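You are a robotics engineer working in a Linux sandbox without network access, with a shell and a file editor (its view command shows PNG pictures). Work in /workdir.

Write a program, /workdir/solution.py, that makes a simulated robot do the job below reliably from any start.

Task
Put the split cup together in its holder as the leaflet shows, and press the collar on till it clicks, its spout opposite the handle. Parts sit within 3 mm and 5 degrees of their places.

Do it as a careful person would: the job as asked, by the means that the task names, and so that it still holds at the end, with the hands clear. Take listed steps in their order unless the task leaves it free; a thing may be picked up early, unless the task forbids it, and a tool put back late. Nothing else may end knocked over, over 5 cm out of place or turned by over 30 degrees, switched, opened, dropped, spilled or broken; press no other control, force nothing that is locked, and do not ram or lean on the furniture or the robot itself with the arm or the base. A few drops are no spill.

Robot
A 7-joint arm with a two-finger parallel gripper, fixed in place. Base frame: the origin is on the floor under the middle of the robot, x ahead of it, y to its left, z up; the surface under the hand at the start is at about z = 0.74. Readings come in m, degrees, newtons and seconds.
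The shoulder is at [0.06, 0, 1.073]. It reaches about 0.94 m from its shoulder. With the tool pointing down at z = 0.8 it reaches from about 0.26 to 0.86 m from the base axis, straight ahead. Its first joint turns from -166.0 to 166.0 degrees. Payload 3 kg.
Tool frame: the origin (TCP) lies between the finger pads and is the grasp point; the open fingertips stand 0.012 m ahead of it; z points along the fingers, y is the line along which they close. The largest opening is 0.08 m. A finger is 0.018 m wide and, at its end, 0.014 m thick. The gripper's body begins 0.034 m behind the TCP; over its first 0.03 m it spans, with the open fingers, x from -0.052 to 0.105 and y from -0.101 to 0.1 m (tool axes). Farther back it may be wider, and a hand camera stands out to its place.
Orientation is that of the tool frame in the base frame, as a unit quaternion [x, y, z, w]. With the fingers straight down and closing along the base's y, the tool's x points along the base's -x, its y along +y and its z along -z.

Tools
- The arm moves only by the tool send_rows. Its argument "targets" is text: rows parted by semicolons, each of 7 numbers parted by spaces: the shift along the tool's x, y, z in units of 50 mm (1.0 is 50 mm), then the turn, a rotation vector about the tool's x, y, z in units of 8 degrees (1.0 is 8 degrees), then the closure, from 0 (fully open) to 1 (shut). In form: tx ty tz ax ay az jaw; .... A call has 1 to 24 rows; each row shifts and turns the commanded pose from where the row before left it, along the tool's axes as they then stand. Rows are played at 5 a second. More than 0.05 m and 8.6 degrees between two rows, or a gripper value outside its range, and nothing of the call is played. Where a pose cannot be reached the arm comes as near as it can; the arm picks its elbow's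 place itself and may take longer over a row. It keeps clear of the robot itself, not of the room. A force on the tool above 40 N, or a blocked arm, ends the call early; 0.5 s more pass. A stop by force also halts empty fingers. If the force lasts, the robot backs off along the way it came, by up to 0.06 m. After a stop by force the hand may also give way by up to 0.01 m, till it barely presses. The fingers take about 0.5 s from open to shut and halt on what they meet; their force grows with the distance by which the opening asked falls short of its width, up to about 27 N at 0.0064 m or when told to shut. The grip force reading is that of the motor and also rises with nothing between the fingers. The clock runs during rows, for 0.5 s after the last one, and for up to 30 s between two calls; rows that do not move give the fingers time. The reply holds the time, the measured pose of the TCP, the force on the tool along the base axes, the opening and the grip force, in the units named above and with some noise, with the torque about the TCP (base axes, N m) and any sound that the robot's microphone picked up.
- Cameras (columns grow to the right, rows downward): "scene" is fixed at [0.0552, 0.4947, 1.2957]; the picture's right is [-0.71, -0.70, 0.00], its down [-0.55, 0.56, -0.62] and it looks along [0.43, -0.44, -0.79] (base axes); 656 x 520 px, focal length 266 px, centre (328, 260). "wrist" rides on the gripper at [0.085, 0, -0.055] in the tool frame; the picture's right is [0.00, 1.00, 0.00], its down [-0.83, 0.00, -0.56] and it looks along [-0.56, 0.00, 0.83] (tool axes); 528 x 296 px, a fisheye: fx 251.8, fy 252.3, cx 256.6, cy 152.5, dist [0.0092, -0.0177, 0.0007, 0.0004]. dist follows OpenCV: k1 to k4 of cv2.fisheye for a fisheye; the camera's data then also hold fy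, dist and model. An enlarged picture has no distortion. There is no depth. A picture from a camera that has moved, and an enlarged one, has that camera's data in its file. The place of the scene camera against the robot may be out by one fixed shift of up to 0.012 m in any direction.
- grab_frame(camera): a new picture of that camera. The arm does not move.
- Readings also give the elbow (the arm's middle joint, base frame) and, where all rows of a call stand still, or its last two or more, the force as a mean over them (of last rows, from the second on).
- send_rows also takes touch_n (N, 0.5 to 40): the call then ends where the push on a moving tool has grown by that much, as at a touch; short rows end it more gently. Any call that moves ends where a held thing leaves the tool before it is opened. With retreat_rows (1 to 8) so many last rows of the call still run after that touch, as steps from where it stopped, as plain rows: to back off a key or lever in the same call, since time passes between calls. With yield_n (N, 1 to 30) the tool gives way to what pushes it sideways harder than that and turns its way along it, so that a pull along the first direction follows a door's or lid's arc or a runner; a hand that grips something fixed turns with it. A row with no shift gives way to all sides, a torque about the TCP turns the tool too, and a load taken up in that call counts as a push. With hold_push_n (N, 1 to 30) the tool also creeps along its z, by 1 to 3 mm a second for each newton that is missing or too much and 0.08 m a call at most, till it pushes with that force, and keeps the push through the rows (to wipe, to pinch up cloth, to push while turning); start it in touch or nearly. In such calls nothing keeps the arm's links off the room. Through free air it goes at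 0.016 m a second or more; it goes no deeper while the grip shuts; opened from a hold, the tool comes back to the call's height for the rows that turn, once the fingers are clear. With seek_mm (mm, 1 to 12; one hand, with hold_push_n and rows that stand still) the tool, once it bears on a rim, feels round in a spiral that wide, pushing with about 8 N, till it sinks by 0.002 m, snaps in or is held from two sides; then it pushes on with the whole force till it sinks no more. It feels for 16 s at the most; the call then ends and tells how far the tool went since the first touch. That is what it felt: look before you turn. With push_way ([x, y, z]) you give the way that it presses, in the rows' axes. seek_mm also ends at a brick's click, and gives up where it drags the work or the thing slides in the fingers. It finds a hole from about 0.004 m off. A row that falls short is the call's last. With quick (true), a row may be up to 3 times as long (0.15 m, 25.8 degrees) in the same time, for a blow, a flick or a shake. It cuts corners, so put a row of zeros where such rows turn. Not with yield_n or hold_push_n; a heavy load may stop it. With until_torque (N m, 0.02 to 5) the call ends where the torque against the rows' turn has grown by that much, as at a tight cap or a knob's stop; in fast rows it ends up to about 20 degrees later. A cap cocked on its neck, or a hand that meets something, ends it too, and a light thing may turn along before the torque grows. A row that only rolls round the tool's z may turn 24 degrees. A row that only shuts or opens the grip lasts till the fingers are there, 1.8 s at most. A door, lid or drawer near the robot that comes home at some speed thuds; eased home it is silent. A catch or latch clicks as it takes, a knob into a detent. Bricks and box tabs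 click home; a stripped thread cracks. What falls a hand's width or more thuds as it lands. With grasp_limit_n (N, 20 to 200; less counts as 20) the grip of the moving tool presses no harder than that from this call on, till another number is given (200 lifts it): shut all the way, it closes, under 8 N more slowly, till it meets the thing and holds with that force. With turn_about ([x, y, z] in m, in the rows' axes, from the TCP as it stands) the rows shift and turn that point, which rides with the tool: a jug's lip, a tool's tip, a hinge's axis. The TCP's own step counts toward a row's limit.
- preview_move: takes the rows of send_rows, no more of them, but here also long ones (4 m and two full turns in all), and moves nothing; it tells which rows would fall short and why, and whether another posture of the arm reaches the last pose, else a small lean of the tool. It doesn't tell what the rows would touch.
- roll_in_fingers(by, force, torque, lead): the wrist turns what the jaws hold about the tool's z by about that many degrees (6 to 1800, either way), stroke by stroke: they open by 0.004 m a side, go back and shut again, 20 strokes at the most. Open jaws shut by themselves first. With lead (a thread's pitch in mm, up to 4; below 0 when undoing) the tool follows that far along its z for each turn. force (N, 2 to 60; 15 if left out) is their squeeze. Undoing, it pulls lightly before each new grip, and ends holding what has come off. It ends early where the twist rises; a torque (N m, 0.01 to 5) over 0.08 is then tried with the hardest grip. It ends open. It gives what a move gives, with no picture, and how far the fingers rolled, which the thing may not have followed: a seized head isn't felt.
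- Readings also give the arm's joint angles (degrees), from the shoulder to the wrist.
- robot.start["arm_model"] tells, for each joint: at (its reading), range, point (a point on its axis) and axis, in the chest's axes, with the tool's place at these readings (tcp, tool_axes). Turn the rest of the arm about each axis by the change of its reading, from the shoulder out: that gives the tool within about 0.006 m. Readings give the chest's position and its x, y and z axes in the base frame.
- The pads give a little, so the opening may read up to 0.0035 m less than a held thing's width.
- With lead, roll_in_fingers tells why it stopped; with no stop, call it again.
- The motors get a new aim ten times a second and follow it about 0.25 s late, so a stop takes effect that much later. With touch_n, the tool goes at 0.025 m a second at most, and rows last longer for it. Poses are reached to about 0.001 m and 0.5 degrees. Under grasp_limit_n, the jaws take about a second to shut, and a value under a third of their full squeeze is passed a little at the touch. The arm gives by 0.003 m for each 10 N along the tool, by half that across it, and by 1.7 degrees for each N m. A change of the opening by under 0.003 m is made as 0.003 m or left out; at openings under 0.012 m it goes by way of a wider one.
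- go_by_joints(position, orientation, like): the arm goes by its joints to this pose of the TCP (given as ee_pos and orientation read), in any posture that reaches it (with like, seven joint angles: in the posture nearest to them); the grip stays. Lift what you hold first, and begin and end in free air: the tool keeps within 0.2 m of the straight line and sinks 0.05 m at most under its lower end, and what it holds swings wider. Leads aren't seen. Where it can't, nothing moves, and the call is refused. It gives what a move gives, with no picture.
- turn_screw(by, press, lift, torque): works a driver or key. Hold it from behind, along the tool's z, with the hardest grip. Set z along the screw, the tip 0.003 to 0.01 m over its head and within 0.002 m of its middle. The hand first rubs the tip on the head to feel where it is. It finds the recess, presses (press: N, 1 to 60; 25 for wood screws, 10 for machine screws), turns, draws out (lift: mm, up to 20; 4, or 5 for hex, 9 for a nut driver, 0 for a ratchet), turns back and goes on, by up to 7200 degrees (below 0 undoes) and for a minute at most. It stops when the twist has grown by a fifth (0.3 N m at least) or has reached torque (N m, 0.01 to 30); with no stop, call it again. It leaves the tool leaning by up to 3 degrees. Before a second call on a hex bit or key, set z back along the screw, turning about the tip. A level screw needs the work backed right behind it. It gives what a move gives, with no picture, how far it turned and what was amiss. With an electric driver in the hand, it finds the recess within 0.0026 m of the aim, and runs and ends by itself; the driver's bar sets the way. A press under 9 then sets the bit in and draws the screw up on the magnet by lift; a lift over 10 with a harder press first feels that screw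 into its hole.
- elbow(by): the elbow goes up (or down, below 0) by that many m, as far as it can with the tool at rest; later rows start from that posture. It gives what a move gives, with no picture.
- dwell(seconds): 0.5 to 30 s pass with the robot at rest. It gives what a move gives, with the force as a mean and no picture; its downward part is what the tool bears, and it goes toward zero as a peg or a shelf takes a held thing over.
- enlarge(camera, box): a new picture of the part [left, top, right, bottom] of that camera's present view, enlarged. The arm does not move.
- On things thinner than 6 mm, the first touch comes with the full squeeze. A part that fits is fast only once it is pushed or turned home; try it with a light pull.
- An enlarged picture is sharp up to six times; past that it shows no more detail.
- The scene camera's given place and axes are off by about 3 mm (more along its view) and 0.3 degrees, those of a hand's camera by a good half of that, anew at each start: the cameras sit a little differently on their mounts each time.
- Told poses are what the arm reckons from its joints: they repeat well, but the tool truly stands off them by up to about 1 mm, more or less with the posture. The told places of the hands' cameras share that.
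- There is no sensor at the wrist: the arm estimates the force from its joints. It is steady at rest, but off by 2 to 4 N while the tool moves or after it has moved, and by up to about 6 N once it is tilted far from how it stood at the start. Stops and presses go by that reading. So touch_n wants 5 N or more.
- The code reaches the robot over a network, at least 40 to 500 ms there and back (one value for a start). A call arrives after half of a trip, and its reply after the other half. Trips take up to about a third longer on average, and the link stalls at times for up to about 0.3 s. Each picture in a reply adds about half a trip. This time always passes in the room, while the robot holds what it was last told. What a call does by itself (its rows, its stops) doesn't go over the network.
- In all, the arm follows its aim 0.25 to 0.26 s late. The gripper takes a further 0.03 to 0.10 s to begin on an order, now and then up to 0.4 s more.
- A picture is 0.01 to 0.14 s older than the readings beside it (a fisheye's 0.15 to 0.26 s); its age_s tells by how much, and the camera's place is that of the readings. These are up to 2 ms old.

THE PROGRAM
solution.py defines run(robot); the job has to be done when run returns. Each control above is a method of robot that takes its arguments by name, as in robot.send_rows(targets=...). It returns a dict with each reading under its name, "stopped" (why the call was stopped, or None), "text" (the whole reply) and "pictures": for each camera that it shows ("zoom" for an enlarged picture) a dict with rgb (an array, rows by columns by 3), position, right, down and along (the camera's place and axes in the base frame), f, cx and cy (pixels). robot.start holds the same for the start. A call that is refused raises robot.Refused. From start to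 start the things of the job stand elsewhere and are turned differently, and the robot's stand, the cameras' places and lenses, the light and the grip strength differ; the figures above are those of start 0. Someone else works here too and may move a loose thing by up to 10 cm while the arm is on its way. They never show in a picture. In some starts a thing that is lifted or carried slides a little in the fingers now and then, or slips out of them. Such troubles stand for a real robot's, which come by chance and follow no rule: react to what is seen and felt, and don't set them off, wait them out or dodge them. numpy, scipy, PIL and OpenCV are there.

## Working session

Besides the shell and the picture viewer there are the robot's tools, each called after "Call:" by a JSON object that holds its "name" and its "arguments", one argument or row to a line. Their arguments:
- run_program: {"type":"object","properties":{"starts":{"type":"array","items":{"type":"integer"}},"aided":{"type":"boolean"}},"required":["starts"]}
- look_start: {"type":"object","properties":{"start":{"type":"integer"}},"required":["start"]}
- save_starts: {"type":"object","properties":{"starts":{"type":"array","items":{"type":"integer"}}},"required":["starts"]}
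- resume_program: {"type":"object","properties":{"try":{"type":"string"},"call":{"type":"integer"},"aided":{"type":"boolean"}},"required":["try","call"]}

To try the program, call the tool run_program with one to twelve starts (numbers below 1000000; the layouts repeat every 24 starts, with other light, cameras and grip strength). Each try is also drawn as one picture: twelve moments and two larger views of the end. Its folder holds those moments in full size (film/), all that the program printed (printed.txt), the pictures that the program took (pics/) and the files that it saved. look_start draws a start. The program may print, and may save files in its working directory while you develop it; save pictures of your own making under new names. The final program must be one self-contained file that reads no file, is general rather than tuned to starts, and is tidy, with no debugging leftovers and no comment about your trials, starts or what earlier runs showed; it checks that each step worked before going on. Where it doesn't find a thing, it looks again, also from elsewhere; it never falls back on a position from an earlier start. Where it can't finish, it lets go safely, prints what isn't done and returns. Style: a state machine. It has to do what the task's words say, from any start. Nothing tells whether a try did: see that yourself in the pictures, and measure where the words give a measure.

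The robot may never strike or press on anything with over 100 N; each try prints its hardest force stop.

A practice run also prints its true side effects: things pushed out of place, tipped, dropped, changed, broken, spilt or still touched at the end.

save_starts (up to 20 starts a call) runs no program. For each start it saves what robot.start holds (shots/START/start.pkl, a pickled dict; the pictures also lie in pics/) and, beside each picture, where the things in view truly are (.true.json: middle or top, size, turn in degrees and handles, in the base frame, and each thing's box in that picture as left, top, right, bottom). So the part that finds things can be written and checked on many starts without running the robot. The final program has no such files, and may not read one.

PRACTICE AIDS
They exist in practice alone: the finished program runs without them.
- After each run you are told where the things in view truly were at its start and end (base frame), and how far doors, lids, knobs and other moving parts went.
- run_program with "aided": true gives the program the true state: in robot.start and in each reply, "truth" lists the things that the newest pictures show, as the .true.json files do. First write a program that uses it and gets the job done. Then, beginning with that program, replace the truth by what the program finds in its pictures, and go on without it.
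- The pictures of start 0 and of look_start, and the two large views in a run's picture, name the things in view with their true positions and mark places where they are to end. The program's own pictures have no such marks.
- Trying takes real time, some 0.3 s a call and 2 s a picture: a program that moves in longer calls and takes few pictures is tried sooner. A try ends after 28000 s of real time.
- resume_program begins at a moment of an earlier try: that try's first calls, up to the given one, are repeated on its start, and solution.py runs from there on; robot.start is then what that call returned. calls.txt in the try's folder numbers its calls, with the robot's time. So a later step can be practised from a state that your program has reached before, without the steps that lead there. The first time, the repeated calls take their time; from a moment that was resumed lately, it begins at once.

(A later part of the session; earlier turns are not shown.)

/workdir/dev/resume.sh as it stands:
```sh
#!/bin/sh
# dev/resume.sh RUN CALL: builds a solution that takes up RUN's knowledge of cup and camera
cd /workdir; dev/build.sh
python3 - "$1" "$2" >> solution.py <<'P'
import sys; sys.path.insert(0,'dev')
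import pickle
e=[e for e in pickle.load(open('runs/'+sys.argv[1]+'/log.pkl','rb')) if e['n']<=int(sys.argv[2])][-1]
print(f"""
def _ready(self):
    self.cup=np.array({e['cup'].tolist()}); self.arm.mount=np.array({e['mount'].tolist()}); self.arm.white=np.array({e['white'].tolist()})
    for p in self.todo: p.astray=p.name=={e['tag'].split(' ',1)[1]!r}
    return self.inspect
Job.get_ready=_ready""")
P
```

```bash
cd /workdir && ls && wc -l src/*.py && tail -n 20 solution.py && cat dev/build.sh dev/resume3.sh
```

```text
dev
pics
runs
shots
solution.py
src
src_v1
src_v10
src_v11
src_v12
src_v2
src_v3
src_v4
src_v5
src_v6
src_v7
src_v8
src_v9
start0
tmp
  154 src/a_geometry.py
  213 src/b_view.py
  191 src/c_find.py
  202 src/d_arm.py
  333 src/e_parts.py
  773 src/f_job.py
 1866 total
    finally: open('out.txt','w').write(b.getvalue()); _pk.dump(_LOG,open('log.pkl','wb')); print(*b.getvalue().splitlines()[-2:])
_can=Arm.can_go
def _can2(self,*t):
    r=_can(self,*t)
    if not r: print('   cannot go')
    return r
Arm.can_go=_can2

def _ready(self):
    self.cup=np.array([[0.9999939821498989, 0.0034692454493057134, 0.0, 0.1547977585475734], [-0.0034692454493057134, 0.9999939821498989, -0.0, 0.5864436574411851], [-0.0, 0.0, 1.0, 0.808], [0.0, 0.0, 0.0, 1.0]]); self.arm.mount=np.array([0.08578888297541486, -0.0014026632428920166, -0.05773320604815807]); self.arm.white=np.array([1.1091744899749756, 1.0066298246383667, 0.8846114873886108])
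    for p in self.todo: p.astray=p.name=='short divider'
    return self.inspect
Job.get_ready=_ready

_ready1=Job.get_ready
def _ready3(self):
    self.leaflet=[np.array(x) for x in [[[-0.1105, 0.8355, 0.766], [-0.11, 0.838, 0.7703], [-0.1096, 0.8405, 0.7746], [-0.1092, 0.8429, 0.779], [-0.1088, 0.8454, 0.7833], [-0.1084, 0.8479, 0.7876], [-0.108, 0.8503, 0.792], [-0.1075, 0.8528, 0.7963], [-0.1071, 0.8553, 0.8006], [-0.1067, 0.8577, 0.805], [-0.1063, 0.8602, 0.8093], [-0.1059, 0.8627, 0.8136], [-0.1054, 0.8651, 0.8179], [-0.105, 0.8676, 0.8223], [-0.1046, 0.8701, 0.8266], [-0.1042, 0.8725, 0.8309], [-0.1038, 0.875, 0.8353], [-0.1033, 0.8774, 0.8396], [-0.1029, 0.8799, 0.8439], [-0.1025, 0.8824, 0.8483], [-0.1021, 0.8848, 0.8526], [-0.1017, 0.8873, 0.8569], [-0.1013, 0.8898, 0.8612], [-0.1008, 0.8922, 0.8656], [-0.1004, 0.8947, 0.8699], [-0.1, 0.8972, 0.8742], [-0.0996, 0.8996, 0.8786], [-0.0992, 0.9021, 0.8829], [-0.0987, 0.9046, 0.8872], [-0.0983, 0.907, 0.8916], [-0.0979, 0.9095, 0.8959], [-0.0975, 0.912, 0.9002], [-0.0971, 0.9144, 0.9045], [-0.0966, 0.9169, 0.9089], [-0.0962, 0.9193, 0.9132], [-0.0958, 0.9218, 0.9175], [-0.0954, 0.9243, 0.9219], [-0.095, 0.9267, 0.9262], [-0.0946, 0.9292, 0.9305], [-0.0941, 0.9317, 0.9349], [-0.0937, 0.9341, 0.9392], [-0.0933, 0.9366, 0.9435], [-0.0929, 0.9391, 0.9478], [-0.0925, 0.9415, 0.9522], [-0.092, 0.944, 0.9565], [-0.0916, 0.9465, 0.9608], [-0.0912, 0.9489, 0.9652], [-0.0908, 0.9514, 0.9695], [-0.0904, 0.9539, 0.9738], [-0.0899, 0.9563, 0.9782], [-0.0895, 0.9588, 0.9825], [-0.0891, 0.9612, 0.9868], [-0.0887, 0.9637, 0.9911], [-0.0883, 0.9662, 0.9955], [-0.0907, 0.8322, 0.766], [-0.0903, 0.8347, 0.7703], [-0.0899, 0.8371, 0.7746], [-0.0895, 0.8396, 0.779], [-0.0891, 0.8421, 0.7833], [-0.0887, 0.8445, 0.7876], [-0.0882, 0.847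, 0.792], [-0.0878, 0.8495, 0.7963], [-0.0874, 0.8519, 0.8006], [-0.087, 0.8544, 0.805], [-0.0866, 0.8568, 0.8093], [-0.0861, 0.8593, 0.8136], [-0.0857, 0.8618, 0.8179], [-0.0853, 0.8642, 0.8223], [-0.0849, 0.8667, 0.8266], [-0.0845, 0.8692, 0.8309], [-0.084, 0.8716, 0.8353], [-0.0836, 0.8741, 0.8396], [-0.0832, 0.8766, 0.8439], [-0.0828, 0.879, 0.8483], [-0.0824, 0.8815, 0.8526], [-0.082, 0.884, 0.8569], [-0.0815, 0.8864, 0.8612], [-0.0811, 0.8889, 0.8656], [-0.0807, 0.8914, 0.8699], [-0.0803, 0.8938, 0.8742], [-0.0799, 0.8963, 0.8786], [-0.0794, 0.8987, 0.8829], [-0.079, 0.9012, 0.8872], [-0.0786, 0.9037, 0.8916], [-0.0782, 0.9061, 0.8959], [-0.0778, 0.9086, 0.9002], [-0.0773, 0.9111, 0.9045], [-0.0769, 0.9135, 0.9089], [-0.0765, 0.916, 0.9132], [-0.0761, 0.9185, 0.9175], [-0.0757, 0.9209, 0.9219], [-0.0753, 0.9234, 0.9262], [-0.0748, 0.9259, 0.9305], [-0.0744, 0.9283, 0.9349], [-0.074, 0.9308, 0.9392], [-0.0736, 0.9333, 0.9435], [-0.0732, 0.9357, 0.9478], [-0.0727, 0.9382, 0.9522], [-0.0723, 0.9406, 0.9565], [-0.0719, 0.9431, 0.9608], [-0.0715, 0.9456, 0.9652], [-0.0711, 0.948, 0.9695], [-0.0706, 0.9505, 0.9738], [-0.0702, 0.953, 0.9782], [-0.0698, 0.9554, 0.9825], [-0.0694, 0.9579, 0.9868], [-0.069, 0.9604, 0.9911], [-0.0686, 0.9628, 0.9955]], [[-0.0907, 0.8322, 0.766], [-0.0903, 0.8347, 0.7703], [-0.0899, 0.8371, 0.7746], [-0.0895, 0.8396, 0.779], [-0.0891, 0.8421, 0.7833], [-0.0887, 0.8445, 0.7876], [-0.0882, 0.847, 0.792], [-0.0878, 0.8495, 0.7963], [-0.0874, 0.8519, 0.8006], [-0.087, 0.8544, 0.805], [-0.0866, 0.8568, 0.8093], [-0.0861, 0.8593, 0.8136], [-0.0857, 0.8618, 0.8179], [-0.0853, 0.8642, 0.8223], [-0.0849, 0.8667, 0.8266], [-0.0845, 0.8692, 0.8309], [-0.084, 0.8716, 0.8353], [-0.0836, 0.8741, 0.8396], [-0.0832, 0.8766, 0.8439], [-0.0828, 0.879, 0.8483],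 [-0.0824, 0.8815, 0.8526], [-0.082, 0.884, 0.8569], [-0.0815, 0.8864, 0.8612], [-0.0811, 0.8889, 0.8656], [-0.0807, 0.8914, 0.8699], [-0.0803, 0.8938, 0.8742], [-0.0799, 0.8963, 0.8786], [-0.0794, 0.8987, 0.8829], [-0.079, 0.9012, 0.8872], [-0.0786, 0.9037, 0.8916], [-0.0782, 0.9061, 0.8959], [-0.0778, 0.9086, 0.9002], [-0.0773, 0.9111, 0.9045], [-0.0769, 0.9135, 0.9089], [-0.0765, 0.916, 0.9132], [-0.0761, 0.9185, 0.9175], [-0.0757, 0.9209, 0.9219], [-0.0753, 0.9234, 0.9262], [-0.0748, 0.9259, 0.9305], [-0.0744, 0.9283, 0.9349], [-0.074, 0.9308, 0.9392], [-0.0736, 0.9333, 0.9435], [-0.0732, 0.9357, 0.9478], [-0.0727, 0.9382, 0.9522], [-0.0723, 0.9406, 0.9565], [-0.0719, 0.9431, 0.9608], [-0.0715, 0.9456, 0.9652], [-0.0711, 0.948, 0.9695], [-0.0706, 0.9505, 0.9738], [-0.0702, 0.953, 0.9782], [-0.0698, 0.9554, 0.9825], [-0.0694, 0.9579, 0.9868], [-0.069, 0.9604, 0.9911], [-0.0686, 0.9628, 0.9955], [-0.071, 0.8288, 0.766], [-0.0706, 0.8313, 0.7703], [-0.0702, 0.8338, 0.7746], [-0.0698, 0.8362, 0.779], [-0.0694, 0.8387, 0.7833], [-0.0689, 0.8412, 0.7876], [-0.0685, 0.8436, 0.792], [-0.0681, 0.8461, 0.7963], [-0.0677, 0.8486, 0.8006], [-0.0673, 0.851, 0.805], [-0.0668, 0.8535, 0.8093], [-0.0664, 0.856, 0.8136], [-0.066, 0.8584, 0.8179], [-0.0656, 0.8609, 0.8223], [-0.0652, 0.8634, 0.8266], [-0.0648, 0.8658, 0.8309], [-0.0643, 0.8683, 0.8353], [-0.0639, 0.8707, 0.8396], [-0.0635, 0.8732, 0.8439], [-0.0631, 0.8757, 0.8483], [-0.0627, 0.8781, 0.8526], [-0.0622, 0.8806, 0.8569], [-0.0618, 0.8831, 0.8612], [-0.0614, 0.8855, 0.8656], [-0.061, 0.888, 0.8699], [-0.0606, 0.8905, 0.8742], [-0.0601, 0.8929, 0.8786], [-0.0597, 0.8954, 0.8829], [-0.0593, 0.8979, 0.8872], [-0.0589, 0.9003, 0.8916], [-0.0585, 0.9028, 0.8959], [-0.058, 0.9053, 0.9002], [-0.0576, 0.9077, 0.9045], [-0.0572,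 0.9102, 0.9089], [-0.0568, 0.9126, 0.9132], [-0.0564, 0.9151, 0.9175], [-0.056, 0.9176, 0.9219], [-0.0555, 0.92, 0.9262], [-0.0551, 0.9225, 0.9305], [-0.0547, 0.925, 0.9349], [-0.0543, 0.9274, 0.9392], [-0.0539, 0.9299, 0.9435], [-0.0534, 0.9324, 0.9478], [-0.053, 0.9348, 0.9522], [-0.0526, 0.9373, 0.9565], [-0.0522, 0.9398, 0.9608], [-0.0518, 0.9422, 0.9652], [-0.0513, 0.9447, 0.9695], [-0.0509, 0.9472, 0.9738], [-0.0505, 0.9496, 0.9782], [-0.0501, 0.9521, 0.9825], [-0.0497, 0.9545, 0.9868], [-0.0493, 0.957, 0.9911], [-0.0488, 0.9595, 0.9955]], [[-0.071, 0.8288, 0.766], [-0.0706, 0.8313, 0.7703], [-0.0702, 0.8338, 0.7746], [-0.0698, 0.8362, 0.779], [-0.0694, 0.8387, 0.7833], [-0.0689, 0.8412, 0.7876], [-0.0685, 0.8436, 0.792], [-0.0681, 0.8461, 0.7963], [-0.0677, 0.8486, 0.8006], [-0.0673, 0.851, 0.805], [-0.0668, 0.8535, 0.8093], [-0.0664, 0.856, 0.8136], [-0.066, 0.8584, 0.8179], [-0.0656, 0.8609, 0.8223], [-0.0652, 0.8634, 0.8266], [-0.0648, 0.8658, 0.8309], [-0.0643, 0.8683, 0.8353], [-0.0639, 0.8707, 0.8396], [-0.0635, 0.8732, 0.8439], [-0.0631, 0.8757, 0.8483], [-0.0627, 0.8781, 0.8526], [-0.0622, 0.8806, 0.8569], [-0.0618, 0.8831, 0.8612], [-0.0614, 0.8855, 0.8656], [-0.061, 0.888, 0.8699], [-0.0606, 0.8905, 0.8742], [-0.0601, 0.8929, 0.8786], [-0.0597, 0.8954, 0.8829], [-0.0593, 0.8979, 0.8872], [-0.0589, 0.9003, 0.8916], [-0.0585, 0.9028, 0.8959], [-0.058, 0.9053, 0.9002], [-0.0576, 0.9077, 0.9045], [-0.0572, 0.9102, 0.9089], [-0.0568, 0.9126, 0.9132], [-0.0564, 0.9151, 0.9175], [-0.056, 0.9176, 0.9219], [-0.0555, 0.92, 0.9262], [-0.0551, 0.9225, 0.9305], [-0.0547, 0.925, 0.9349], [-0.0543, 0.9274, 0.9392], [-0.0539, 0.9299, 0.9435], [-0.0534, 0.9324, 0.9478], [-0.053, 0.9348, 0.9522], [-0.0526, 0.9373, 0.9565], [-0.0522, 0.9398, 0.9608], [-0.0518, 0.9422, 0.9652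], [-0.0513, 0.9447, 0.9695], [-0.0509, 0.9472, 0.9738], [-0.0505, 0.9496, 0.9782], [-0.0501, 0.9521, 0.9825], [-0.0497, 0.9545, 0.9868], [-0.0493, 0.957, 0.9911], [-0.0488, 0.9595, 0.9955], [-0.0513, 0.8255, 0.766], [-0.0509, 0.828, 0.7703], [-0.0505, 0.8304, 0.7746], [-0.0501, 0.8329, 0.779], [-0.0496, 0.8354, 0.7833], [-0.0492, 0.8378, 0.7876], [-0.0488, 0.8403, 0.792], [-0.0484, 0.8428, 0.7963], [-0.048, 0.8452, 0.8006], [-0.0475, 0.8477, 0.805], [-0.0471, 0.8501, 0.8093], [-0.0467, 0.8526, 0.8136], [-0.0463, 0.8551, 0.8179], [-0.0459, 0.8575, 0.8223], [-0.0455, 0.86, 0.8266], [-0.045, 0.8625, 0.8309], [-0.0446, 0.8649, 0.8353], [-0.0442, 0.8674, 0.8396], [-0.0438, 0.8699, 0.8439], [-0.0434, 0.8723, 0.8483], [-0.0429, 0.8748, 0.8526], [-0.0425, 0.8773, 0.8569], [-0.0421, 0.8797, 0.8612], [-0.0417, 0.8822, 0.8656], [-0.0413, 0.8847, 0.8699], [-0.0408, 0.8871, 0.8742], [-0.0404, 0.8896, 0.8786], [-0.04, 0.892, 0.8829], [-0.0396, 0.8945, 0.8872], [-0.0392, 0.897, 0.8916], [-0.0388, 0.8994, 0.8959], [-0.0383, 0.9019, 0.9002], [-0.0379, 0.9044, 0.9045], [-0.0375, 0.9068, 0.9089], [-0.0371, 0.9093, 0.9132], [-0.0367, 0.9118, 0.9175], [-0.0362, 0.9142, 0.9219], [-0.0358, 0.9167, 0.9262], [-0.0354, 0.9192, 0.9305], [-0.035, 0.9216, 0.9349], [-0.0346, 0.9241, 0.9392], [-0.0341, 0.9265, 0.9435], [-0.0337, 0.929, 0.9478], [-0.0333, 0.9315, 0.9522], [-0.0329, 0.9339, 0.9565], [-0.0325, 0.9364, 0.9608], [-0.032, 0.9389, 0.9652], [-0.0316, 0.9413, 0.9695], [-0.0312, 0.9438, 0.9738], [-0.0308, 0.9463, 0.9782], [-0.0304, 0.9487, 0.9825], [-0.03, 0.9512, 0.9868], [-0.0295, 0.9537, 0.9911], [-0.0291, 0.9561, 0.9955]], [[-0.0513, 0.8255, 0.766], [-0.0509, 0.828, 0.7703], [-0.0505, 0.8304, 0.7746], [-0.0501, 0.8329, 0.779], [-0.0496, 0.8354, 0.7833], [-0.0492, 0.8378, 0.7876], [-0.0488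, 0.8403, 0.792], [-0.0484, 0.8428, 0.7963], [-0.048, 0.8452, 0.8006], [-0.0475, 0.8477, 0.805], [-0.0471, 0.8501, 0.8093], [-0.0467, 0.8526, 0.8136], [-0.0463, 0.8551, 0.8179], [-0.0459, 0.8575, 0.8223], [-0.0455, 0.86, 0.8266], [-0.045, 0.8625, 0.8309], [-0.0446, 0.8649, 0.8353], [-0.0442, 0.8674, 0.8396], [-0.0438, 0.8699, 0.8439], [-0.0434, 0.8723, 0.8483], [-0.0429, 0.8748, 0.8526], [-0.0425, 0.8773, 0.8569], [-0.0421, 0.8797, 0.8612], [-0.0417, 0.8822, 0.8656], [-0.0413, 0.8847, 0.8699], [-0.0408, 0.8871, 0.8742], [-0.0404, 0.8896, 0.8786], [-0.04, 0.892, 0.8829], [-0.0396, 0.8945, 0.8872], [-0.0392, 0.897, 0.8916], [-0.0388, 0.8994, 0.8959], [-0.0383, 0.9019, 0.9002], [-0.0379, 0.9044, 0.9045], [-0.0375, 0.9068, 0.9089], [-0.0371, 0.9093, 0.9132], [-0.0367, 0.9118, 0.9175], [-0.0362, 0.9142, 0.9219], [-0.0358, 0.9167, 0.9262], [-0.0354, 0.9192, 0.9305], [-0.035, 0.9216, 0.9349], [-0.0346, 0.9241, 0.9392], [-0.0341, 0.9265, 0.9435], [-0.0337, 0.929, 0.9478], [-0.0333, 0.9315, 0.9522], [-0.0329, 0.9339, 0.9565], [-0.0325, 0.9364, 0.9608], [-0.032, 0.9389, 0.9652], [-0.0316, 0.9413, 0.9695], [-0.0312, 0.9438, 0.9738], [-0.0308, 0.9463, 0.9782], [-0.0304, 0.9487, 0.9825], [-0.03, 0.9512, 0.9868], [-0.0295, 0.9537, 0.9911], [-0.0291, 0.9561, 0.9955], [-0.0316, 0.8221, 0.766], [-0.0312, 0.8246, 0.7703], [-0.0308, 0.8271, 0.7746], [-0.0303, 0.8295, 0.779], [-0.0299, 0.832, 0.7833], [-0.0295, 0.8345, 0.7876], [-0.0291, 0.8369, 0.792], [-0.0287, 0.8394, 0.7963], [-0.0282, 0.8419, 0.8006], [-0.0278, 0.8443, 0.805], [-0.0274, 0.8468, 0.8093], [-0.027, 0.8493, 0.8136], [-0.0266, 0.8517, 0.8179], [-0.0262, 0.8542, 0.8223], [-0.0257, 0.8567, 0.8266], [-0.0253, 0.8591, 0.8309], [-0.0249, 0.8616, 0.8353], [-0.0245, 0.864, 0.8396], [-0.0241, 0.8665, 0.8439], [-0.0236, 0.869, 0.8483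], [-0.0232, 0.8714, 0.8526], [-0.0228, 0.8739, 0.8569], [-0.0224, 0.8764, 0.8612], [-0.022, 0.8788, 0.8656], [-0.0215, 0.8813, 0.8699], [-0.0211, 0.8838, 0.8742], [-0.0207, 0.8862, 0.8786], [-0.0203, 0.8887, 0.8829], [-0.0199, 0.8912, 0.8872], [-0.0195, 0.8936, 0.8916], [-0.019, 0.8961, 0.8959], [-0.0186, 0.8986, 0.9002], [-0.0182, 0.901, 0.9045], [-0.0178, 0.9035, 0.9089], [-0.0174, 0.9059, 0.9132], [-0.0169, 0.9084, 0.9175], [-0.0165, 0.9109, 0.9219], [-0.0161, 0.9133, 0.9262], [-0.0157, 0.9158, 0.9305], [-0.0153, 0.9183, 0.9349], [-0.0148, 0.9207, 0.9392], [-0.0144, 0.9232, 0.9435], [-0.014, 0.9257, 0.9478], [-0.0136, 0.9281, 0.9522], [-0.0132, 0.9306, 0.9565], [-0.0128, 0.9331, 0.9608], [-0.0123, 0.9355, 0.9652], [-0.0119, 0.938, 0.9695], [-0.0115, 0.9405, 0.9738], [-0.0111, 0.9429, 0.9782], [-0.0107, 0.9454, 0.9825], [-0.0102, 0.9478, 0.9868], [-0.0098, 0.9503, 0.9911], [-0.0094, 0.9528, 0.9955]], [[-0.0316, 0.8221, 0.766], [-0.0312, 0.8246, 0.7703], [-0.0308, 0.8271, 0.7746], [-0.0303, 0.8295, 0.779], [-0.0299, 0.832, 0.7833], [-0.0295, 0.8345, 0.7876], [-0.0291, 0.8369, 0.792], [-0.0287, 0.8394, 0.7963], [-0.0282, 0.8419, 0.8006], [-0.0278, 0.8443, 0.805], [-0.0274, 0.8468, 0.8093], [-0.027, 0.8493, 0.8136], [-0.0266, 0.8517, 0.8179], [-0.0262, 0.8542, 0.8223], [-0.0257, 0.8567, 0.8266], [-0.0253, 0.8591, 0.8309], [-0.0249, 0.8616, 0.8353], [-0.0245, 0.864, 0.8396], [-0.0241, 0.8665, 0.8439], [-0.0236, 0.869, 0.8483], [-0.0232, 0.8714, 0.8526], [-0.0228, 0.8739, 0.8569], [-0.0224, 0.8764, 0.8612], [-0.022, 0.8788, 0.8656], [-0.0215, 0.8813, 0.8699], [-0.0211, 0.8838, 0.8742], [-0.0207, 0.8862, 0.8786], [-0.0203, 0.8887, 0.8829], [-0.0199, 0.8912, 0.8872], [-0.0195, 0.8936, 0.8916], [-0.019, 0.8961, 0.8959], [-0.0186, 0.8986, 0.9002], [-0.0182, 0.901, 0.9045], [-0.0178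, 0.9035, 0.9089], [-0.0174, 0.9059, 0.9132], [-0.0169, 0.9084, 0.9175], [-0.0165, 0.9109, 0.9219], [-0.0161, 0.9133, 0.9262], [-0.0157, 0.9158, 0.9305], [-0.0153, 0.9183, 0.9349], [-0.0148, 0.9207, 0.9392], [-0.0144, 0.9232, 0.9435], [-0.014, 0.9257, 0.9478], [-0.0136, 0.9281, 0.9522], [-0.0132, 0.9306, 0.9565], [-0.0128, 0.9331, 0.9608], [-0.0123, 0.9355, 0.9652], [-0.0119, 0.938, 0.9695], [-0.0115, 0.9405, 0.9738], [-0.0111, 0.9429, 0.9782], [-0.0107, 0.9454, 0.9825], [-0.0102, 0.9478, 0.9868], [-0.0098, 0.9503, 0.9911], [-0.0094, 0.9528, 0.9955], [-0.0119, 0.8188, 0.766], [-0.0115, 0.8213, 0.7703], [-0.011, 0.8237, 0.7746], [-0.0106, 0.8262, 0.779], [-0.0102, 0.8287, 0.7833], [-0.0098, 0.8311, 0.7876], [-0.0094, 0.8336, 0.792], [-0.0089, 0.836, 0.7963], [-0.0085, 0.8385, 0.8006], [-0.0081, 0.841, 0.805], [-0.0077, 0.8434, 0.8093], [-0.0073, 0.8459, 0.8136], [-0.0069, 0.8484, 0.8179], [-0.0064, 0.8508, 0.8223], [-0.006, 0.8533, 0.8266], [-0.0056, 0.8558, 0.8309], [-0.0052, 0.8582, 0.8353], [-0.0048, 0.8607, 0.8396], [-0.0043, 0.8632, 0.8439], [-0.0039, 0.8656, 0.8483], [-0.0035, 0.8681, 0.8526], [-0.0031, 0.8706, 0.8569], [-0.0027, 0.873, 0.8612], [-0.0022, 0.8755, 0.8656], [-0.0018, 0.8779, 0.8699], [-0.0014, 0.8804, 0.8742], [-0.001, 0.8829, 0.8786], [-0.0006, 0.8853, 0.8829], [-0.0002, 0.8878, 0.8872], [0.0003, 0.8903, 0.8916], [0.0007, 0.8927, 0.8959], [0.0011, 0.8952, 0.9002], [0.0015,< truncated 61792 characters >2, 0.7525, 0.779], [0.4236, 0.7549, 0.7833], [0.424, 0.7574, 0.7876], [0.4244, 0.7599, 0.792], [0.4248, 0.7623, 0.7963], [0.4253, 0.7648, 0.8006], [0.4257, 0.7673, 0.805], [0.4261, 0.7697, 0.8093], [0.4265, 0.7722, 0.8136], [0.4269, 0.7747, 0.8179], [0.4273, 0.7771, 0.8223], [0.4278, 0.7796, 0.8266], [0.4282, 0.7821, 0.8309], [0.4286, 0.7845, 0.8353], [0.429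, 0.787, 0.8396], [0.4294, 0.7895, 0.8439], [0.4299, 0.7919, 0.8483], [0.4303, 0.7944, 0.8526], [0.4307, 0.7968, 0.8569], [0.4311, 0.7993, 0.8612], [0.4315, 0.8018, 0.8656], [0.432, 0.8042, 0.8699], [0.4324, 0.8067, 0.8742], [0.4328, 0.8092, 0.8786], [0.4332, 0.8116, 0.8829], [0.4336, 0.8141, 0.8872], [0.434, 0.8166, 0.8916], [0.4345, 0.819, 0.8959], [0.4349, 0.8215, 0.9002], [0.4353, 0.824, 0.9045], [0.4357, 0.8264, 0.9089], [0.4361, 0.8289, 0.9132], [0.4366, 0.8314, 0.9175], [0.437, 0.8338, 0.9219], [0.4374, 0.8363, 0.9262], [0.4378, 0.8387, 0.9305], [0.4382, 0.8412, 0.9349], [0.4387, 0.8437, 0.9392], [0.4391, 0.8461, 0.9435], [0.4395, 0.8486, 0.9478], [0.4399, 0.8511, 0.9522], [0.4403, 0.8535, 0.9565], [0.4407, 0.856, 0.9608], [0.4412, 0.8585, 0.9652], [0.4416, 0.8609, 0.9695], [0.442, 0.8634, 0.9738], [0.4424, 0.8659, 0.9782], [0.4428, 0.8683, 0.9825], [0.4433, 0.8708, 0.9868], [0.4437, 0.8733, 0.9911], [0.4441, 0.8757, 0.9955], [0.4416, 0.7417, 0.766], [0.442, 0.7442, 0.7703], [0.4425, 0.7467, 0.7746], [0.4429, 0.7491, 0.779], [0.4433, 0.7516, 0.7833], [0.4437, 0.7541, 0.7876], [0.4441, 0.7565, 0.792], [0.4446, 0.759, 0.7963], [0.445, 0.7615, 0.8006], [0.4454, 0.7639, 0.805], [0.4458, 0.7664, 0.8093], [0.4462, 0.7688, 0.8136], [0.4466, 0.7713, 0.8179], [0.4471, 0.7738, 0.8223], [0.4475, 0.7762, 0.8266], [0.4479, 0.7787, 0.8309], [0.4483, 0.7812, 0.8353], [0.4487, 0.7836, 0.8396], [0.4492, 0.7861, 0.8439], [0.4496, 0.7886, 0.8483], [0.45, 0.791, 0.8526], [0.4504, 0.7935, 0.8569], [0.4508, 0.796, 0.8612], [0.4513, 0.7984, 0.8656], [0.4517, 0.8009, 0.8699], [0.4521, 0.8034, 0.8742], [0.4525, 0.8058, 0.8786], [0.4529, 0.8083, 0.8829], [0.4533, 0.8107, 0.8872], [0.4538, 0.8132, 0.8916], [0.4542, 0.8157, 0.8959], [0.4546, 0.8181, 0.9002], [0.455, 0.8206, 0.9045], [0.4554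, 0.8231, 0.9089], [0.4559, 0.8255, 0.9132], [0.4563, 0.828, 0.9175], [0.4567, 0.8305, 0.9219], [0.4571, 0.8329, 0.9262], [0.4575, 0.8354, 0.9305], [0.458, 0.8379, 0.9349], [0.4584, 0.8403, 0.9392], [0.4588, 0.8428, 0.9435], [0.4592, 0.8453, 0.9478], [0.4596, 0.8477, 0.9522], [0.46, 0.8502, 0.9565], [0.4605, 0.8526, 0.9608], [0.4609, 0.8551, 0.9652], [0.4613, 0.8576, 0.9695], [0.4617, 0.86, 0.9738], [0.4621, 0.8625, 0.9782], [0.4626, 0.865, 0.9825], [0.463, 0.8674, 0.9868], [0.4634, 0.8699, 0.9911], [0.4638, 0.8724, 0.9955]], [[0.4416, 0.7417, 0.766], [0.442, 0.7442, 0.7703], [0.4425, 0.7467, 0.7746], [0.4429, 0.7491, 0.779], [0.4433, 0.7516, 0.7833], [0.4437, 0.7541, 0.7876], [0.4441, 0.7565, 0.792], [0.4446, 0.759, 0.7963], [0.445, 0.7615, 0.8006], [0.4454, 0.7639, 0.805], [0.4458, 0.7664, 0.8093], [0.4462, 0.7688, 0.8136], [0.4466, 0.7713, 0.8179], [0.4471, 0.7738, 0.8223], [0.4475, 0.7762, 0.8266], [0.4479, 0.7787, 0.8309], [0.4483, 0.7812, 0.8353], [0.4487, 0.7836, 0.8396], [0.4492, 0.7861, 0.8439], [0.4496, 0.7886, 0.8483], [0.45, 0.791, 0.8526], [0.4504, 0.7935, 0.8569], [0.4508, 0.796, 0.8612], [0.4513, 0.7984, 0.8656], [0.4517, 0.8009, 0.8699], [0.4521, 0.8034, 0.8742], [0.4525, 0.8058, 0.8786], [0.4529, 0.8083, 0.8829], [0.4533, 0.8107, 0.8872], [0.4538, 0.8132, 0.8916], [0.4542, 0.8157, 0.8959], [0.4546, 0.8181, 0.9002], [0.455, 0.8206, 0.9045], [0.4554, 0.8231, 0.9089], [0.4559, 0.8255, 0.9132], [0.4563, 0.828, 0.9175], [0.4567, 0.8305, 0.9219], [0.4571, 0.8329, 0.9262], [0.4575, 0.8354, 0.9305], [0.458, 0.8379, 0.9349], [0.4584, 0.8403, 0.9392], [0.4588, 0.8428, 0.9435], [0.4592, 0.8453, 0.9478], [0.4596, 0.8477, 0.9522], [0.46, 0.8502, 0.9565], [0.4605, 0.8526, 0.9608], [0.4609, 0.8551, 0.9652], [0.4613, 0.8576, 0.9695], [0.4617, 0.86, 0.9738], [0.4621, 0.8625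, 0.9782], [0.4626, 0.865, 0.9825], [0.463, 0.8674, 0.9868], [0.4634, 0.8699, 0.9911], [0.4638, 0.8724, 0.9955], [0.4613, 0.7384, 0.766], [0.4618, 0.7409, 0.7703], [0.4622, 0.7433, 0.7746], [0.4626, 0.7458, 0.779], [0.463, 0.7482, 0.7833], [0.4634, 0.7507, 0.7876], [0.4638, 0.7532, 0.792], [0.4643, 0.7556, 0.7963], [0.4647, 0.7581, 0.8006], [0.4651, 0.7606, 0.805], [0.4655, 0.763, 0.8093], [0.4659, 0.7655, 0.8136], [0.4664, 0.768, 0.8179], [0.4668, 0.7704, 0.8223], [0.4672, 0.7729, 0.8266], [0.4676, 0.7754, 0.8309], [0.468, 0.7778, 0.8353], [0.4685, 0.7803, 0.8396], [0.4689, 0.7828, 0.8439], [0.4693, 0.7852, 0.8483], [0.4697, 0.7877, 0.8526], [0.4701, 0.7901, 0.8569], [0.4706, 0.7926, 0.8612], [0.471, 0.7951, 0.8656], [0.4714, 0.7975, 0.8699], [0.4718, 0.8, 0.8742], [0.4722, 0.8025, 0.8786], [0.4726, 0.8049, 0.8829], [0.4731, 0.8074, 0.8872], [0.4735, 0.8099, 0.8916], [0.4739, 0.8123, 0.8959], [0.4743, 0.8148, 0.9002], [0.4747, 0.8173, 0.9045], [0.4752, 0.8197, 0.9089], [0.4756, 0.8222, 0.9132], [0.476, 0.8246, 0.9175], [0.4764, 0.8271, 0.9219], [0.4768, 0.8296, 0.9262], [0.4773, 0.832, 0.9305], [0.4777, 0.8345, 0.9349], [0.4781, 0.837, 0.9392], [0.4785, 0.8394, 0.9435], [0.4789, 0.8419, 0.9478], [0.4793, 0.8444, 0.9522], [0.4798, 0.8468, 0.9565], [0.4802, 0.8493, 0.9608], [0.4806, 0.8518, 0.9652], [0.481, 0.8542, 0.9695], [0.4814, 0.8567, 0.9738], [0.4819, 0.8592, 0.9782], [0.4823, 0.8616, 0.9825], [0.4827, 0.8641, 0.9868], [0.4831, 0.8665, 0.9911], [0.4835, 0.869, 0.9955]], [[0.4613, 0.7384, 0.766], [0.4618, 0.7409, 0.7703], [0.4622, 0.7433, 0.7746], [0.4626, 0.7458, 0.779], [0.463, 0.7482, 0.7833], [0.4634, 0.7507, 0.7876], [0.4638, 0.7532, 0.792], [0.4643, 0.7556, 0.7963], [0.4647, 0.7581, 0.8006], [0.4651, 0.7606, 0.805], [0.4655, 0.763, 0.8093], [0.4659, 0.7655, 0.8136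], [0.4664, 0.768, 0.8179], [0.4668, 0.7704, 0.8223], [0.4672, 0.7729, 0.8266], [0.4676, 0.7754, 0.8309], [0.468, 0.7778, 0.8353], [0.4685, 0.7803, 0.8396], [0.4689, 0.7828, 0.8439], [0.4693, 0.7852, 0.8483], [0.4697, 0.7877, 0.8526], [0.4701, 0.7901, 0.8569], [0.4706, 0.7926, 0.8612], [0.471, 0.7951, 0.8656], [0.4714, 0.7975, 0.8699], [0.4718, 0.8, 0.8742], [0.4722, 0.8025, 0.8786], [0.4726, 0.8049, 0.8829], [0.4731, 0.8074, 0.8872], [0.4735, 0.8099, 0.8916], [0.4739, 0.8123, 0.8959], [0.4743, 0.8148, 0.9002], [0.4747, 0.8173, 0.9045], [0.4752, 0.8197, 0.9089], [0.4756, 0.8222, 0.9132], [0.476, 0.8246, 0.9175], [0.4764, 0.8271, 0.9219], [0.4768, 0.8296, 0.9262], [0.4773, 0.832, 0.9305], [0.4777, 0.8345, 0.9349], [0.4781, 0.837, 0.9392], [0.4785, 0.8394, 0.9435], [0.4789, 0.8419, 0.9478], [0.4793, 0.8444, 0.9522], [0.4798, 0.8468, 0.9565], [0.4802, 0.8493, 0.9608], [0.4806, 0.8518, 0.9652], [0.481, 0.8542, 0.9695], [0.4814, 0.8567, 0.9738], [0.4819, 0.8592, 0.9782], [0.4823, 0.8616, 0.9825], [0.4827, 0.8641, 0.9868], [0.4831, 0.8665, 0.9911], [0.4835, 0.869, 0.9955], [0.4811, 0.735, 0.766], [0.4815, 0.7375, 0.7703], [0.4819, 0.74, 0.7746], [0.4823, 0.7424, 0.779], [0.4827, 0.7449, 0.7833], [0.4831, 0.7474, 0.7876], [0.4836, 0.7498, 0.792], [0.484, 0.7523, 0.7963], [0.4844, 0.7548, 0.8006], [0.4848, 0.7572, 0.805], [0.4852, 0.7597, 0.8093], [0.4857, 0.7621, 0.8136], [0.4861, 0.7646, 0.8179], [0.4865, 0.7671, 0.8223], [0.4869, 0.7695, 0.8266], [0.4873, 0.772, 0.8309], [0.4878, 0.7745, 0.8353], [0.4882, 0.7769, 0.8396], [0.4886, 0.7794, 0.8439], [0.489, 0.7819, 0.8483], [0.4894, 0.7843, 0.8526], [0.4898, 0.7868, 0.8569], [0.4903, 0.7893, 0.8612], [0.4907, 0.7917, 0.8656], [0.4911, 0.7942, 0.8699], [0.4915, 0.7967, 0.8742], [0.4919, 0.7991, 0.8786], [0.4924, 0.8016, 0.8829],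 [0.4928, 0.804, 0.8872], [0.4932, 0.8065, 0.8916], [0.4936, 0.809, 0.8959], [0.494, 0.8114, 0.9002], [0.4945, 0.8139, 0.9045], [0.4949, 0.8164, 0.9089], [0.4953, 0.8188, 0.9132], [0.4957, 0.8213, 0.9175], [0.4961, 0.8238, 0.9219], [0.4965, 0.8262, 0.9262], [0.497, 0.8287, 0.9305], [0.4974, 0.8312, 0.9349], [0.4978, 0.8336, 0.9392], [0.4982, 0.8361, 0.9435], [0.4986, 0.8386, 0.9478], [0.4991, 0.841, 0.9522], [0.4995, 0.8435, 0.9565], [0.4999, 0.8459, 0.9608], [0.5003, 0.8484, 0.9652], [0.5007, 0.8509, 0.9695], [0.5012, 0.8533, 0.9738], [0.5016, 0.8558, 0.9782], [0.502, 0.8583, 0.9825], [0.5024, 0.8607, 0.9868], [0.5028, 0.8632, 0.9911], [0.5033, 0.8657, 0.9955]], [[0.4811, 0.735, 0.766], [0.4815, 0.7375, 0.7703], [0.4819, 0.74, 0.7746], [0.4823, 0.7424, 0.779], [0.4827, 0.7449, 0.7833], [0.4831, 0.7474, 0.7876], [0.4836, 0.7498, 0.792], [0.484, 0.7523, 0.7963], [0.4844, 0.7548, 0.8006], [0.4848, 0.7572, 0.805], [0.4852, 0.7597, 0.8093], [0.4857, 0.7621, 0.8136], [0.4861, 0.7646, 0.8179], [0.4865, 0.7671, 0.8223], [0.4869, 0.7695, 0.8266], [0.4873, 0.772, 0.8309], [0.4878, 0.7745, 0.8353], [0.4882, 0.7769, 0.8396], [0.4886, 0.7794, 0.8439], [0.489, 0.7819, 0.8483], [0.4894, 0.7843, 0.8526], [0.4898, 0.7868, 0.8569], [0.4903, 0.7893, 0.8612], [0.4907, 0.7917, 0.8656], [0.4911, 0.7942, 0.8699], [0.4915, 0.7967, 0.8742], [0.4919, 0.7991, 0.8786], [0.4924, 0.8016, 0.8829], [0.4928, 0.804, 0.8872], [0.4932, 0.8065, 0.8916], [0.4936, 0.809, 0.8959], [0.494, 0.8114, 0.9002], [0.4945, 0.8139, 0.9045], [0.4949, 0.8164, 0.9089], [0.4953, 0.8188, 0.9132], [0.4957, 0.8213, 0.9175], [0.4961, 0.8238, 0.9219], [0.4965, 0.8262, 0.9262], [0.497, 0.8287, 0.9305], [0.4974, 0.8312, 0.9349], [0.4978, 0.8336, 0.9392], [0.4982, 0.8361, 0.9435], [0.4986, 0.8386, 0.9478], [0.4991, 0.841, 0.9522],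 [0.4995, 0.8435, 0.9565], [0.4999, 0.8459, 0.9608], [0.5003, 0.8484, 0.9652], [0.5007, 0.8509, 0.9695], [0.5012, 0.8533, 0.9738], [0.5016, 0.8558, 0.9782], [0.502, 0.8583, 0.9825], [0.5024, 0.8607, 0.9868], [0.5028, 0.8632, 0.9911], [0.5033, 0.8657, 0.9955], [0.5008, 0.7317, 0.766], [0.5012, 0.7342, 0.7703], [0.5016, 0.7366, 0.7746], [0.502, 0.7391, 0.779], [0.5024, 0.7415, 0.7833], [0.5029, 0.744, 0.7876], [0.5033, 0.7465, 0.792], [0.5037, 0.7489, 0.7963], [0.5041, 0.7514, 0.8006], [0.5045, 0.7539, 0.805], [0.505, 0.7563, 0.8093], [0.5054, 0.7588, 0.8136], [0.5058, 0.7613, 0.8179], [0.5062, 0.7637, 0.8223], [0.5066, 0.7662, 0.8266], [0.5071, 0.7687, 0.8309], [0.5075, 0.7711, 0.8353], [0.5079, 0.7736, 0.8396], [0.5083, 0.776, 0.8439], [0.5087, 0.7785, 0.8483], [0.5091, 0.781, 0.8526], [0.5096, 0.7834, 0.8569], [0.51, 0.7859, 0.8612], [0.5104, 0.7884, 0.8656], [0.5108, 0.7908, 0.8699], [0.5112, 0.7933, 0.8742], [0.5117, 0.7958, 0.8786], [0.5121, 0.7982, 0.8829], [0.5125, 0.8007, 0.8872], [0.5129, 0.8032, 0.8916], [0.5133, 0.8056, 0.8959], [0.5138, 0.8081, 0.9002], [0.5142, 0.8106, 0.9045], [0.5146, 0.813, 0.9089], [0.515, 0.8155, 0.9132], [0.5154, 0.8179, 0.9175], [0.5158, 0.8204, 0.9219], [0.5163, 0.8229, 0.9262], [0.5167, 0.8253, 0.9305], [0.5171, 0.8278, 0.9349], [0.5175, 0.8303, 0.9392], [0.5179, 0.8327, 0.9435], [0.5184, 0.8352, 0.9478], [0.5188, 0.8377, 0.9522], [0.5192, 0.8401, 0.9565], [0.5196, 0.8426, 0.9608], [0.52, 0.8451, 0.9652], [0.5205, 0.8475, 0.9695], [0.5209, 0.85, 0.9738], [0.5213, 0.8525, 0.9782], [0.5217, 0.8549, 0.9825], [0.5221, 0.8574, 0.9868], [0.5225, 0.8598, 0.9911], [0.523, 0.8623, 0.9955]], [[0.5008, 0.7317, 0.766], [0.5012, 0.7342, 0.7703], [0.5016, 0.7366, 0.7746], [0.502, 0.7391, 0.779], [0.5024, 0.7415, 0.7833], [0.5029, 0.744, 0.7876], [0.5033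, 0.7465, 0.792], [0.5037, 0.7489, 0.7963], [0.5041, 0.7514, 0.8006], [0.5045, 0.7539, 0.805], [0.505, 0.7563, 0.8093], [0.5054, 0.7588, 0.8136], [0.5058, 0.7613, 0.8179], [0.5062, 0.7637, 0.8223], [0.5066, 0.7662, 0.8266], [0.5071, 0.7687, 0.8309], [0.5075, 0.7711, 0.8353], [0.5079, 0.7736, 0.8396], [0.5083, 0.776, 0.8439], [0.5087, 0.7785, 0.8483], [0.5091, 0.781, 0.8526], [0.5096, 0.7834, 0.8569], [0.51, 0.7859, 0.8612], [0.5104, 0.7884, 0.8656], [0.5108, 0.7908, 0.8699], [0.5112, 0.7933, 0.8742], [0.5117, 0.7958, 0.8786], [0.5121, 0.7982, 0.8829], [0.5125, 0.8007, 0.8872], [0.5129, 0.8032, 0.8916], [0.5133, 0.8056, 0.8959], [0.5138, 0.8081, 0.9002], [0.5142, 0.8106, 0.9045], [0.5146, 0.813, 0.9089], [0.515, 0.8155, 0.9132], [0.5154, 0.8179, 0.9175], [0.5158, 0.8204, 0.9219], [0.5163, 0.8229, 0.9262], [0.5167, 0.8253, 0.9305], [0.5171, 0.8278, 0.9349], [0.5175, 0.8303, 0.9392], [0.5179, 0.8327, 0.9435], [0.5184, 0.8352, 0.9478], [0.5188, 0.8377, 0.9522], [0.5192, 0.8401, 0.9565], [0.5196, 0.8426, 0.9608], [0.52, 0.8451, 0.9652], [0.5205, 0.8475, 0.9695], [0.5209, 0.85, 0.9738], [0.5213, 0.8525, 0.9782], [0.5217, 0.8549, 0.9825], [0.5221, 0.8574, 0.9868], [0.5225, 0.8598, 0.9911], [0.523, 0.8623, 0.9955], [0.5205, 0.7283, 0.766], [0.5209, 0.7308, 0.7703], [0.5213, 0.7333, 0.7746], [0.5217, 0.7357, 0.779], [0.5222, 0.7382, 0.7833], [0.5226, 0.7407, 0.7876], [0.523, 0.7431, 0.792], [0.5234, 0.7456, 0.7963], [0.5238, 0.7481, 0.8006], [0.5243, 0.7505, 0.805], [0.5247, 0.753, 0.8093], [0.5251, 0.7554, 0.8136], [0.5255, 0.7579, 0.8179], [0.5259, 0.7604, 0.8223], [0.5264, 0.7628, 0.8266], [0.5268, 0.7653, 0.8309], [0.5272, 0.7678, 0.8353], [0.5276, 0.7702, 0.8396], [0.528, 0.7727, 0.8439], [0.5284, 0.7752, 0.8483], [0.5289, 0.7776, 0.8526], [0.5293, 0.7801, 0.8569], [0.5297,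 0.7826, 0.8612], [0.5301, 0.785, 0.8656], [0.5305, 0.7875, 0.8699], [0.531, 0.79, 0.8742], [0.5314, 0.7924, 0.8786], [0.5318, 0.7949, 0.8829], [0.5322, 0.7973, 0.8872], [0.5326, 0.7998, 0.8916], [0.5331, 0.8023, 0.8959], [0.5335, 0.8047, 0.9002], [0.5339, 0.8072, 0.9045], [0.5343, 0.8097, 0.9089], [0.5347, 0.8121, 0.9132], [0.5351, 0.8146, 0.9175], [0.5356, 0.8171, 0.9219], [0.536, 0.8195, 0.9262], [0.5364, 0.822, 0.9305], [0.5368, 0.8245, 0.9349], [0.5372, 0.8269, 0.9392], [0.5377, 0.8294, 0.9435], [0.5381, 0.8319, 0.9478], [0.5385, 0.8343, 0.9522], [0.5389, 0.8368, 0.9565], [0.5393, 0.8392, 0.9608], [0.5398, 0.8417, 0.9652], [0.5402, 0.8442, 0.9695], [0.5406, 0.8466, 0.9738], [0.541, 0.8491, 0.9782], [0.5414, 0.8516, 0.9825], [0.5418, 0.854, 0.9868], [0.5423, 0.8565, 0.9911], [0.5427, 0.859, 0.9955]]]]
    self.slot=pose((0.002,0.524,.746),turn(z=180.0))
    return _ready1(self)
Job.get_ready=_ready3
#!/bin/sh
# dev/build.sh [final]
cd /workdir; cat src/*.py > solution.py
[ "$1" = final ] || cat dev/tail.py >> solution.py
python3 -c "import solution" && rm -rf __pycache__; wc -l solution.py
#!/bin/sh
# dev/resume3.sh RUN CALL: as resume.sh, with the leaflet and the block's slot as RUN knew them
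cd /workdir; dev/resume.sh "$1" "$2"
python3 - "$1" "$2" >> solution.py <<'P'
import sys
exec(open('/workdir/tmp/s41.py').read().split("def one")[0])
run='runs/'+sys.argv[1]; L=load(run); n=int(sys.argv[2])
e=[e for e in pickle.load(open(run+'/log.pkl','rb')) if e['n']<=n][-1]
s=[e for e in L if e['tag'].startswith('survey')][-1]
leaf=spot_leaflet(getview(run,s),e['cup'][:3,3])
m=[m for m in re.findall(r'approach \w+ divider #(\d+).*\n   sight \S+ \S+ \[(\S+), (\S+), \S+\] (\S+)',open(run+'/out.txt').read()) if int(m[0])<n][-1]
print(f"""
_ready1=Job.get_ready
def _ready3(self):
    self.leaflet=[np.array(x) for x in {[np.round(x,4).tolist() for x in leaf]}]
    self.slot=pose(({float(m[1])/1e3},{float(m[2])/1e3},.746),turn(z={float(m[3])}))
    return _ready1(self)
Job.get_ready=_ready3""")
P
```

Call:
{"name": "resume_program", "arguments": {
  "try": "121_start53",
  "call": 113
}}

```text
start 53: the program ran to its end; ended at 685 s after 198 calls; force stops 0; side effects: none; picture: runs/122_start53/film.png
truly, at the start (base frame, m): short divider middle [0.003, 0.524, 0.775], turned 0.0 degrees; medium divider middle [0.003, 0.428, 0.775], turned 0.0 degrees; long divider middle [0.004, 0.556, 0.775], turned 0.0 degrees; medium divider middle [0.003, 0.492, 0.775], turned 0.0 degrees; short divider middle [0.003, 0.46, 0.775], turned 0.0 degrees; slide-in handle middle [0.198, 0.479, 0.756], turned 177.0 degrees; spout collar middle [0.36, 0.595, 0.752], turned 44.0 degrees; pouring strainer middle [-0.245, 0.427, 0.757], turned 0.0 degrees; slotted block middle [0.003, 0.492, 0.751], turned 0.0 degrees; drip tray middle [-0.245, 0.602, 0.747], turned 0.0 degrees; small white canvas middle [-0.465, 0.497, 0.748], turned 0.0 degrees
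truly, at the end (base frame, m): short divider middle [0.156, 0.621, 0.779], turned 0.0 degrees; medium divider middle [0.156, 0.57, 0.779], turned 0.0 degrees; long divider middle [0.156, 0.587, 0.779], turned 0.0 degrees; medium divider middle [0.157, 0.604, 0.779], turned 0.0 degrees; short divider middle [0.155, 0.553, 0.779], turned 180.0 degrees; slide-in handle middle [0.232, 0.587, 0.782], turned 0.0 degrees; spout collar middle [0.151, 0.587, 0.812], turned 0.0 degrees; split cup body middle [0.16, 0.587, 0.777], turned 0.0 degrees; slotted block middle [-0.004, 0.508, 0.751], turned 9.0 degrees; split cup leaflet middle [0.158, 0.872, 0.873], turned -9.0 degrees
Done: the dividers and the handle are in their seats, and the collar has clicked. END t685 calls 198
```

```bash
cd /workdir && dev/resume3.sh 121_start55 209 | cut -c1-200
```

```text
1933 solution.py
```

Call:
{"name": "resume_program", "arguments": {
  "try": "121_start55",
  "call": 209
}}

```text
start 55: the program ran to its end; ended at 948 s after 194 calls; force stops 0; side effects: none; picture: runs/123_start55/film.png
truly, at the start (base frame, m): short divider middle [0.466, 0.462, 0.775], turned -80.0 degrees; medium divider middle [0.372, 0.445, 0.775], turned -80.0 degrees; long divider middle [0.498, 0.468, 0.775], turned -80.0 degrees; medium divider middle [0.435, 0.457, 0.775], turned -80.0 degrees; short divider middle [0.403, 0.451, 0.775], turned -80.0 degrees; slide-in handle middle [0.42, 0.151, 0.756], turned -106.0 degrees; spout collar middle [0.587, 0.122, 0.752], turned 61.0 degrees; pouring strainer middle [0.129, 0.475, 0.757], turned -45.0 degrees; drip tray middle [0.253, 0.599, 0.747], turned -45.0 degrees; slotted block middle [0.435, 0.457, 0.751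], turned -80.0 degrees
truly, at the end (base frame, m): short divider middle [0.549, 0.33, 0.779], turned -44.0 degrees; medium divider middle [0.538, 0.317, 0.779], turned -44.0 degrees; long divider middle [0.525, 0.305, 0.779], turned -44.0 degrees; medium divider middle [0.513, 0.294, 0.779], turned -44.0 degrees; short divider middle [0.502, 0.281, 0.779], turned -44.0 degrees; slide-in handle middle [0.58, 0.252, 0.782], turned -44.0 degrees; spout collar middle [0.522, 0.309, 0.812], turned -44.0 degrees; split cup body middle [0.528, 0.303, 0.777], turned -44.0 degrees; slotted block middle [0.44, 0.468, 0.751], turned -76.0 degrees; split cup leaflet middle [0.713, 0.511, 0.873], turned -54.0 degrees
Done: the dividers and the handle are in their seats, and the collar has clicked. END t948 calls 194
```

```bash
cd /workdir && dev/resume3.sh 121_start68 35 | cut -c1-200
```

```text
1933 solution.py
```

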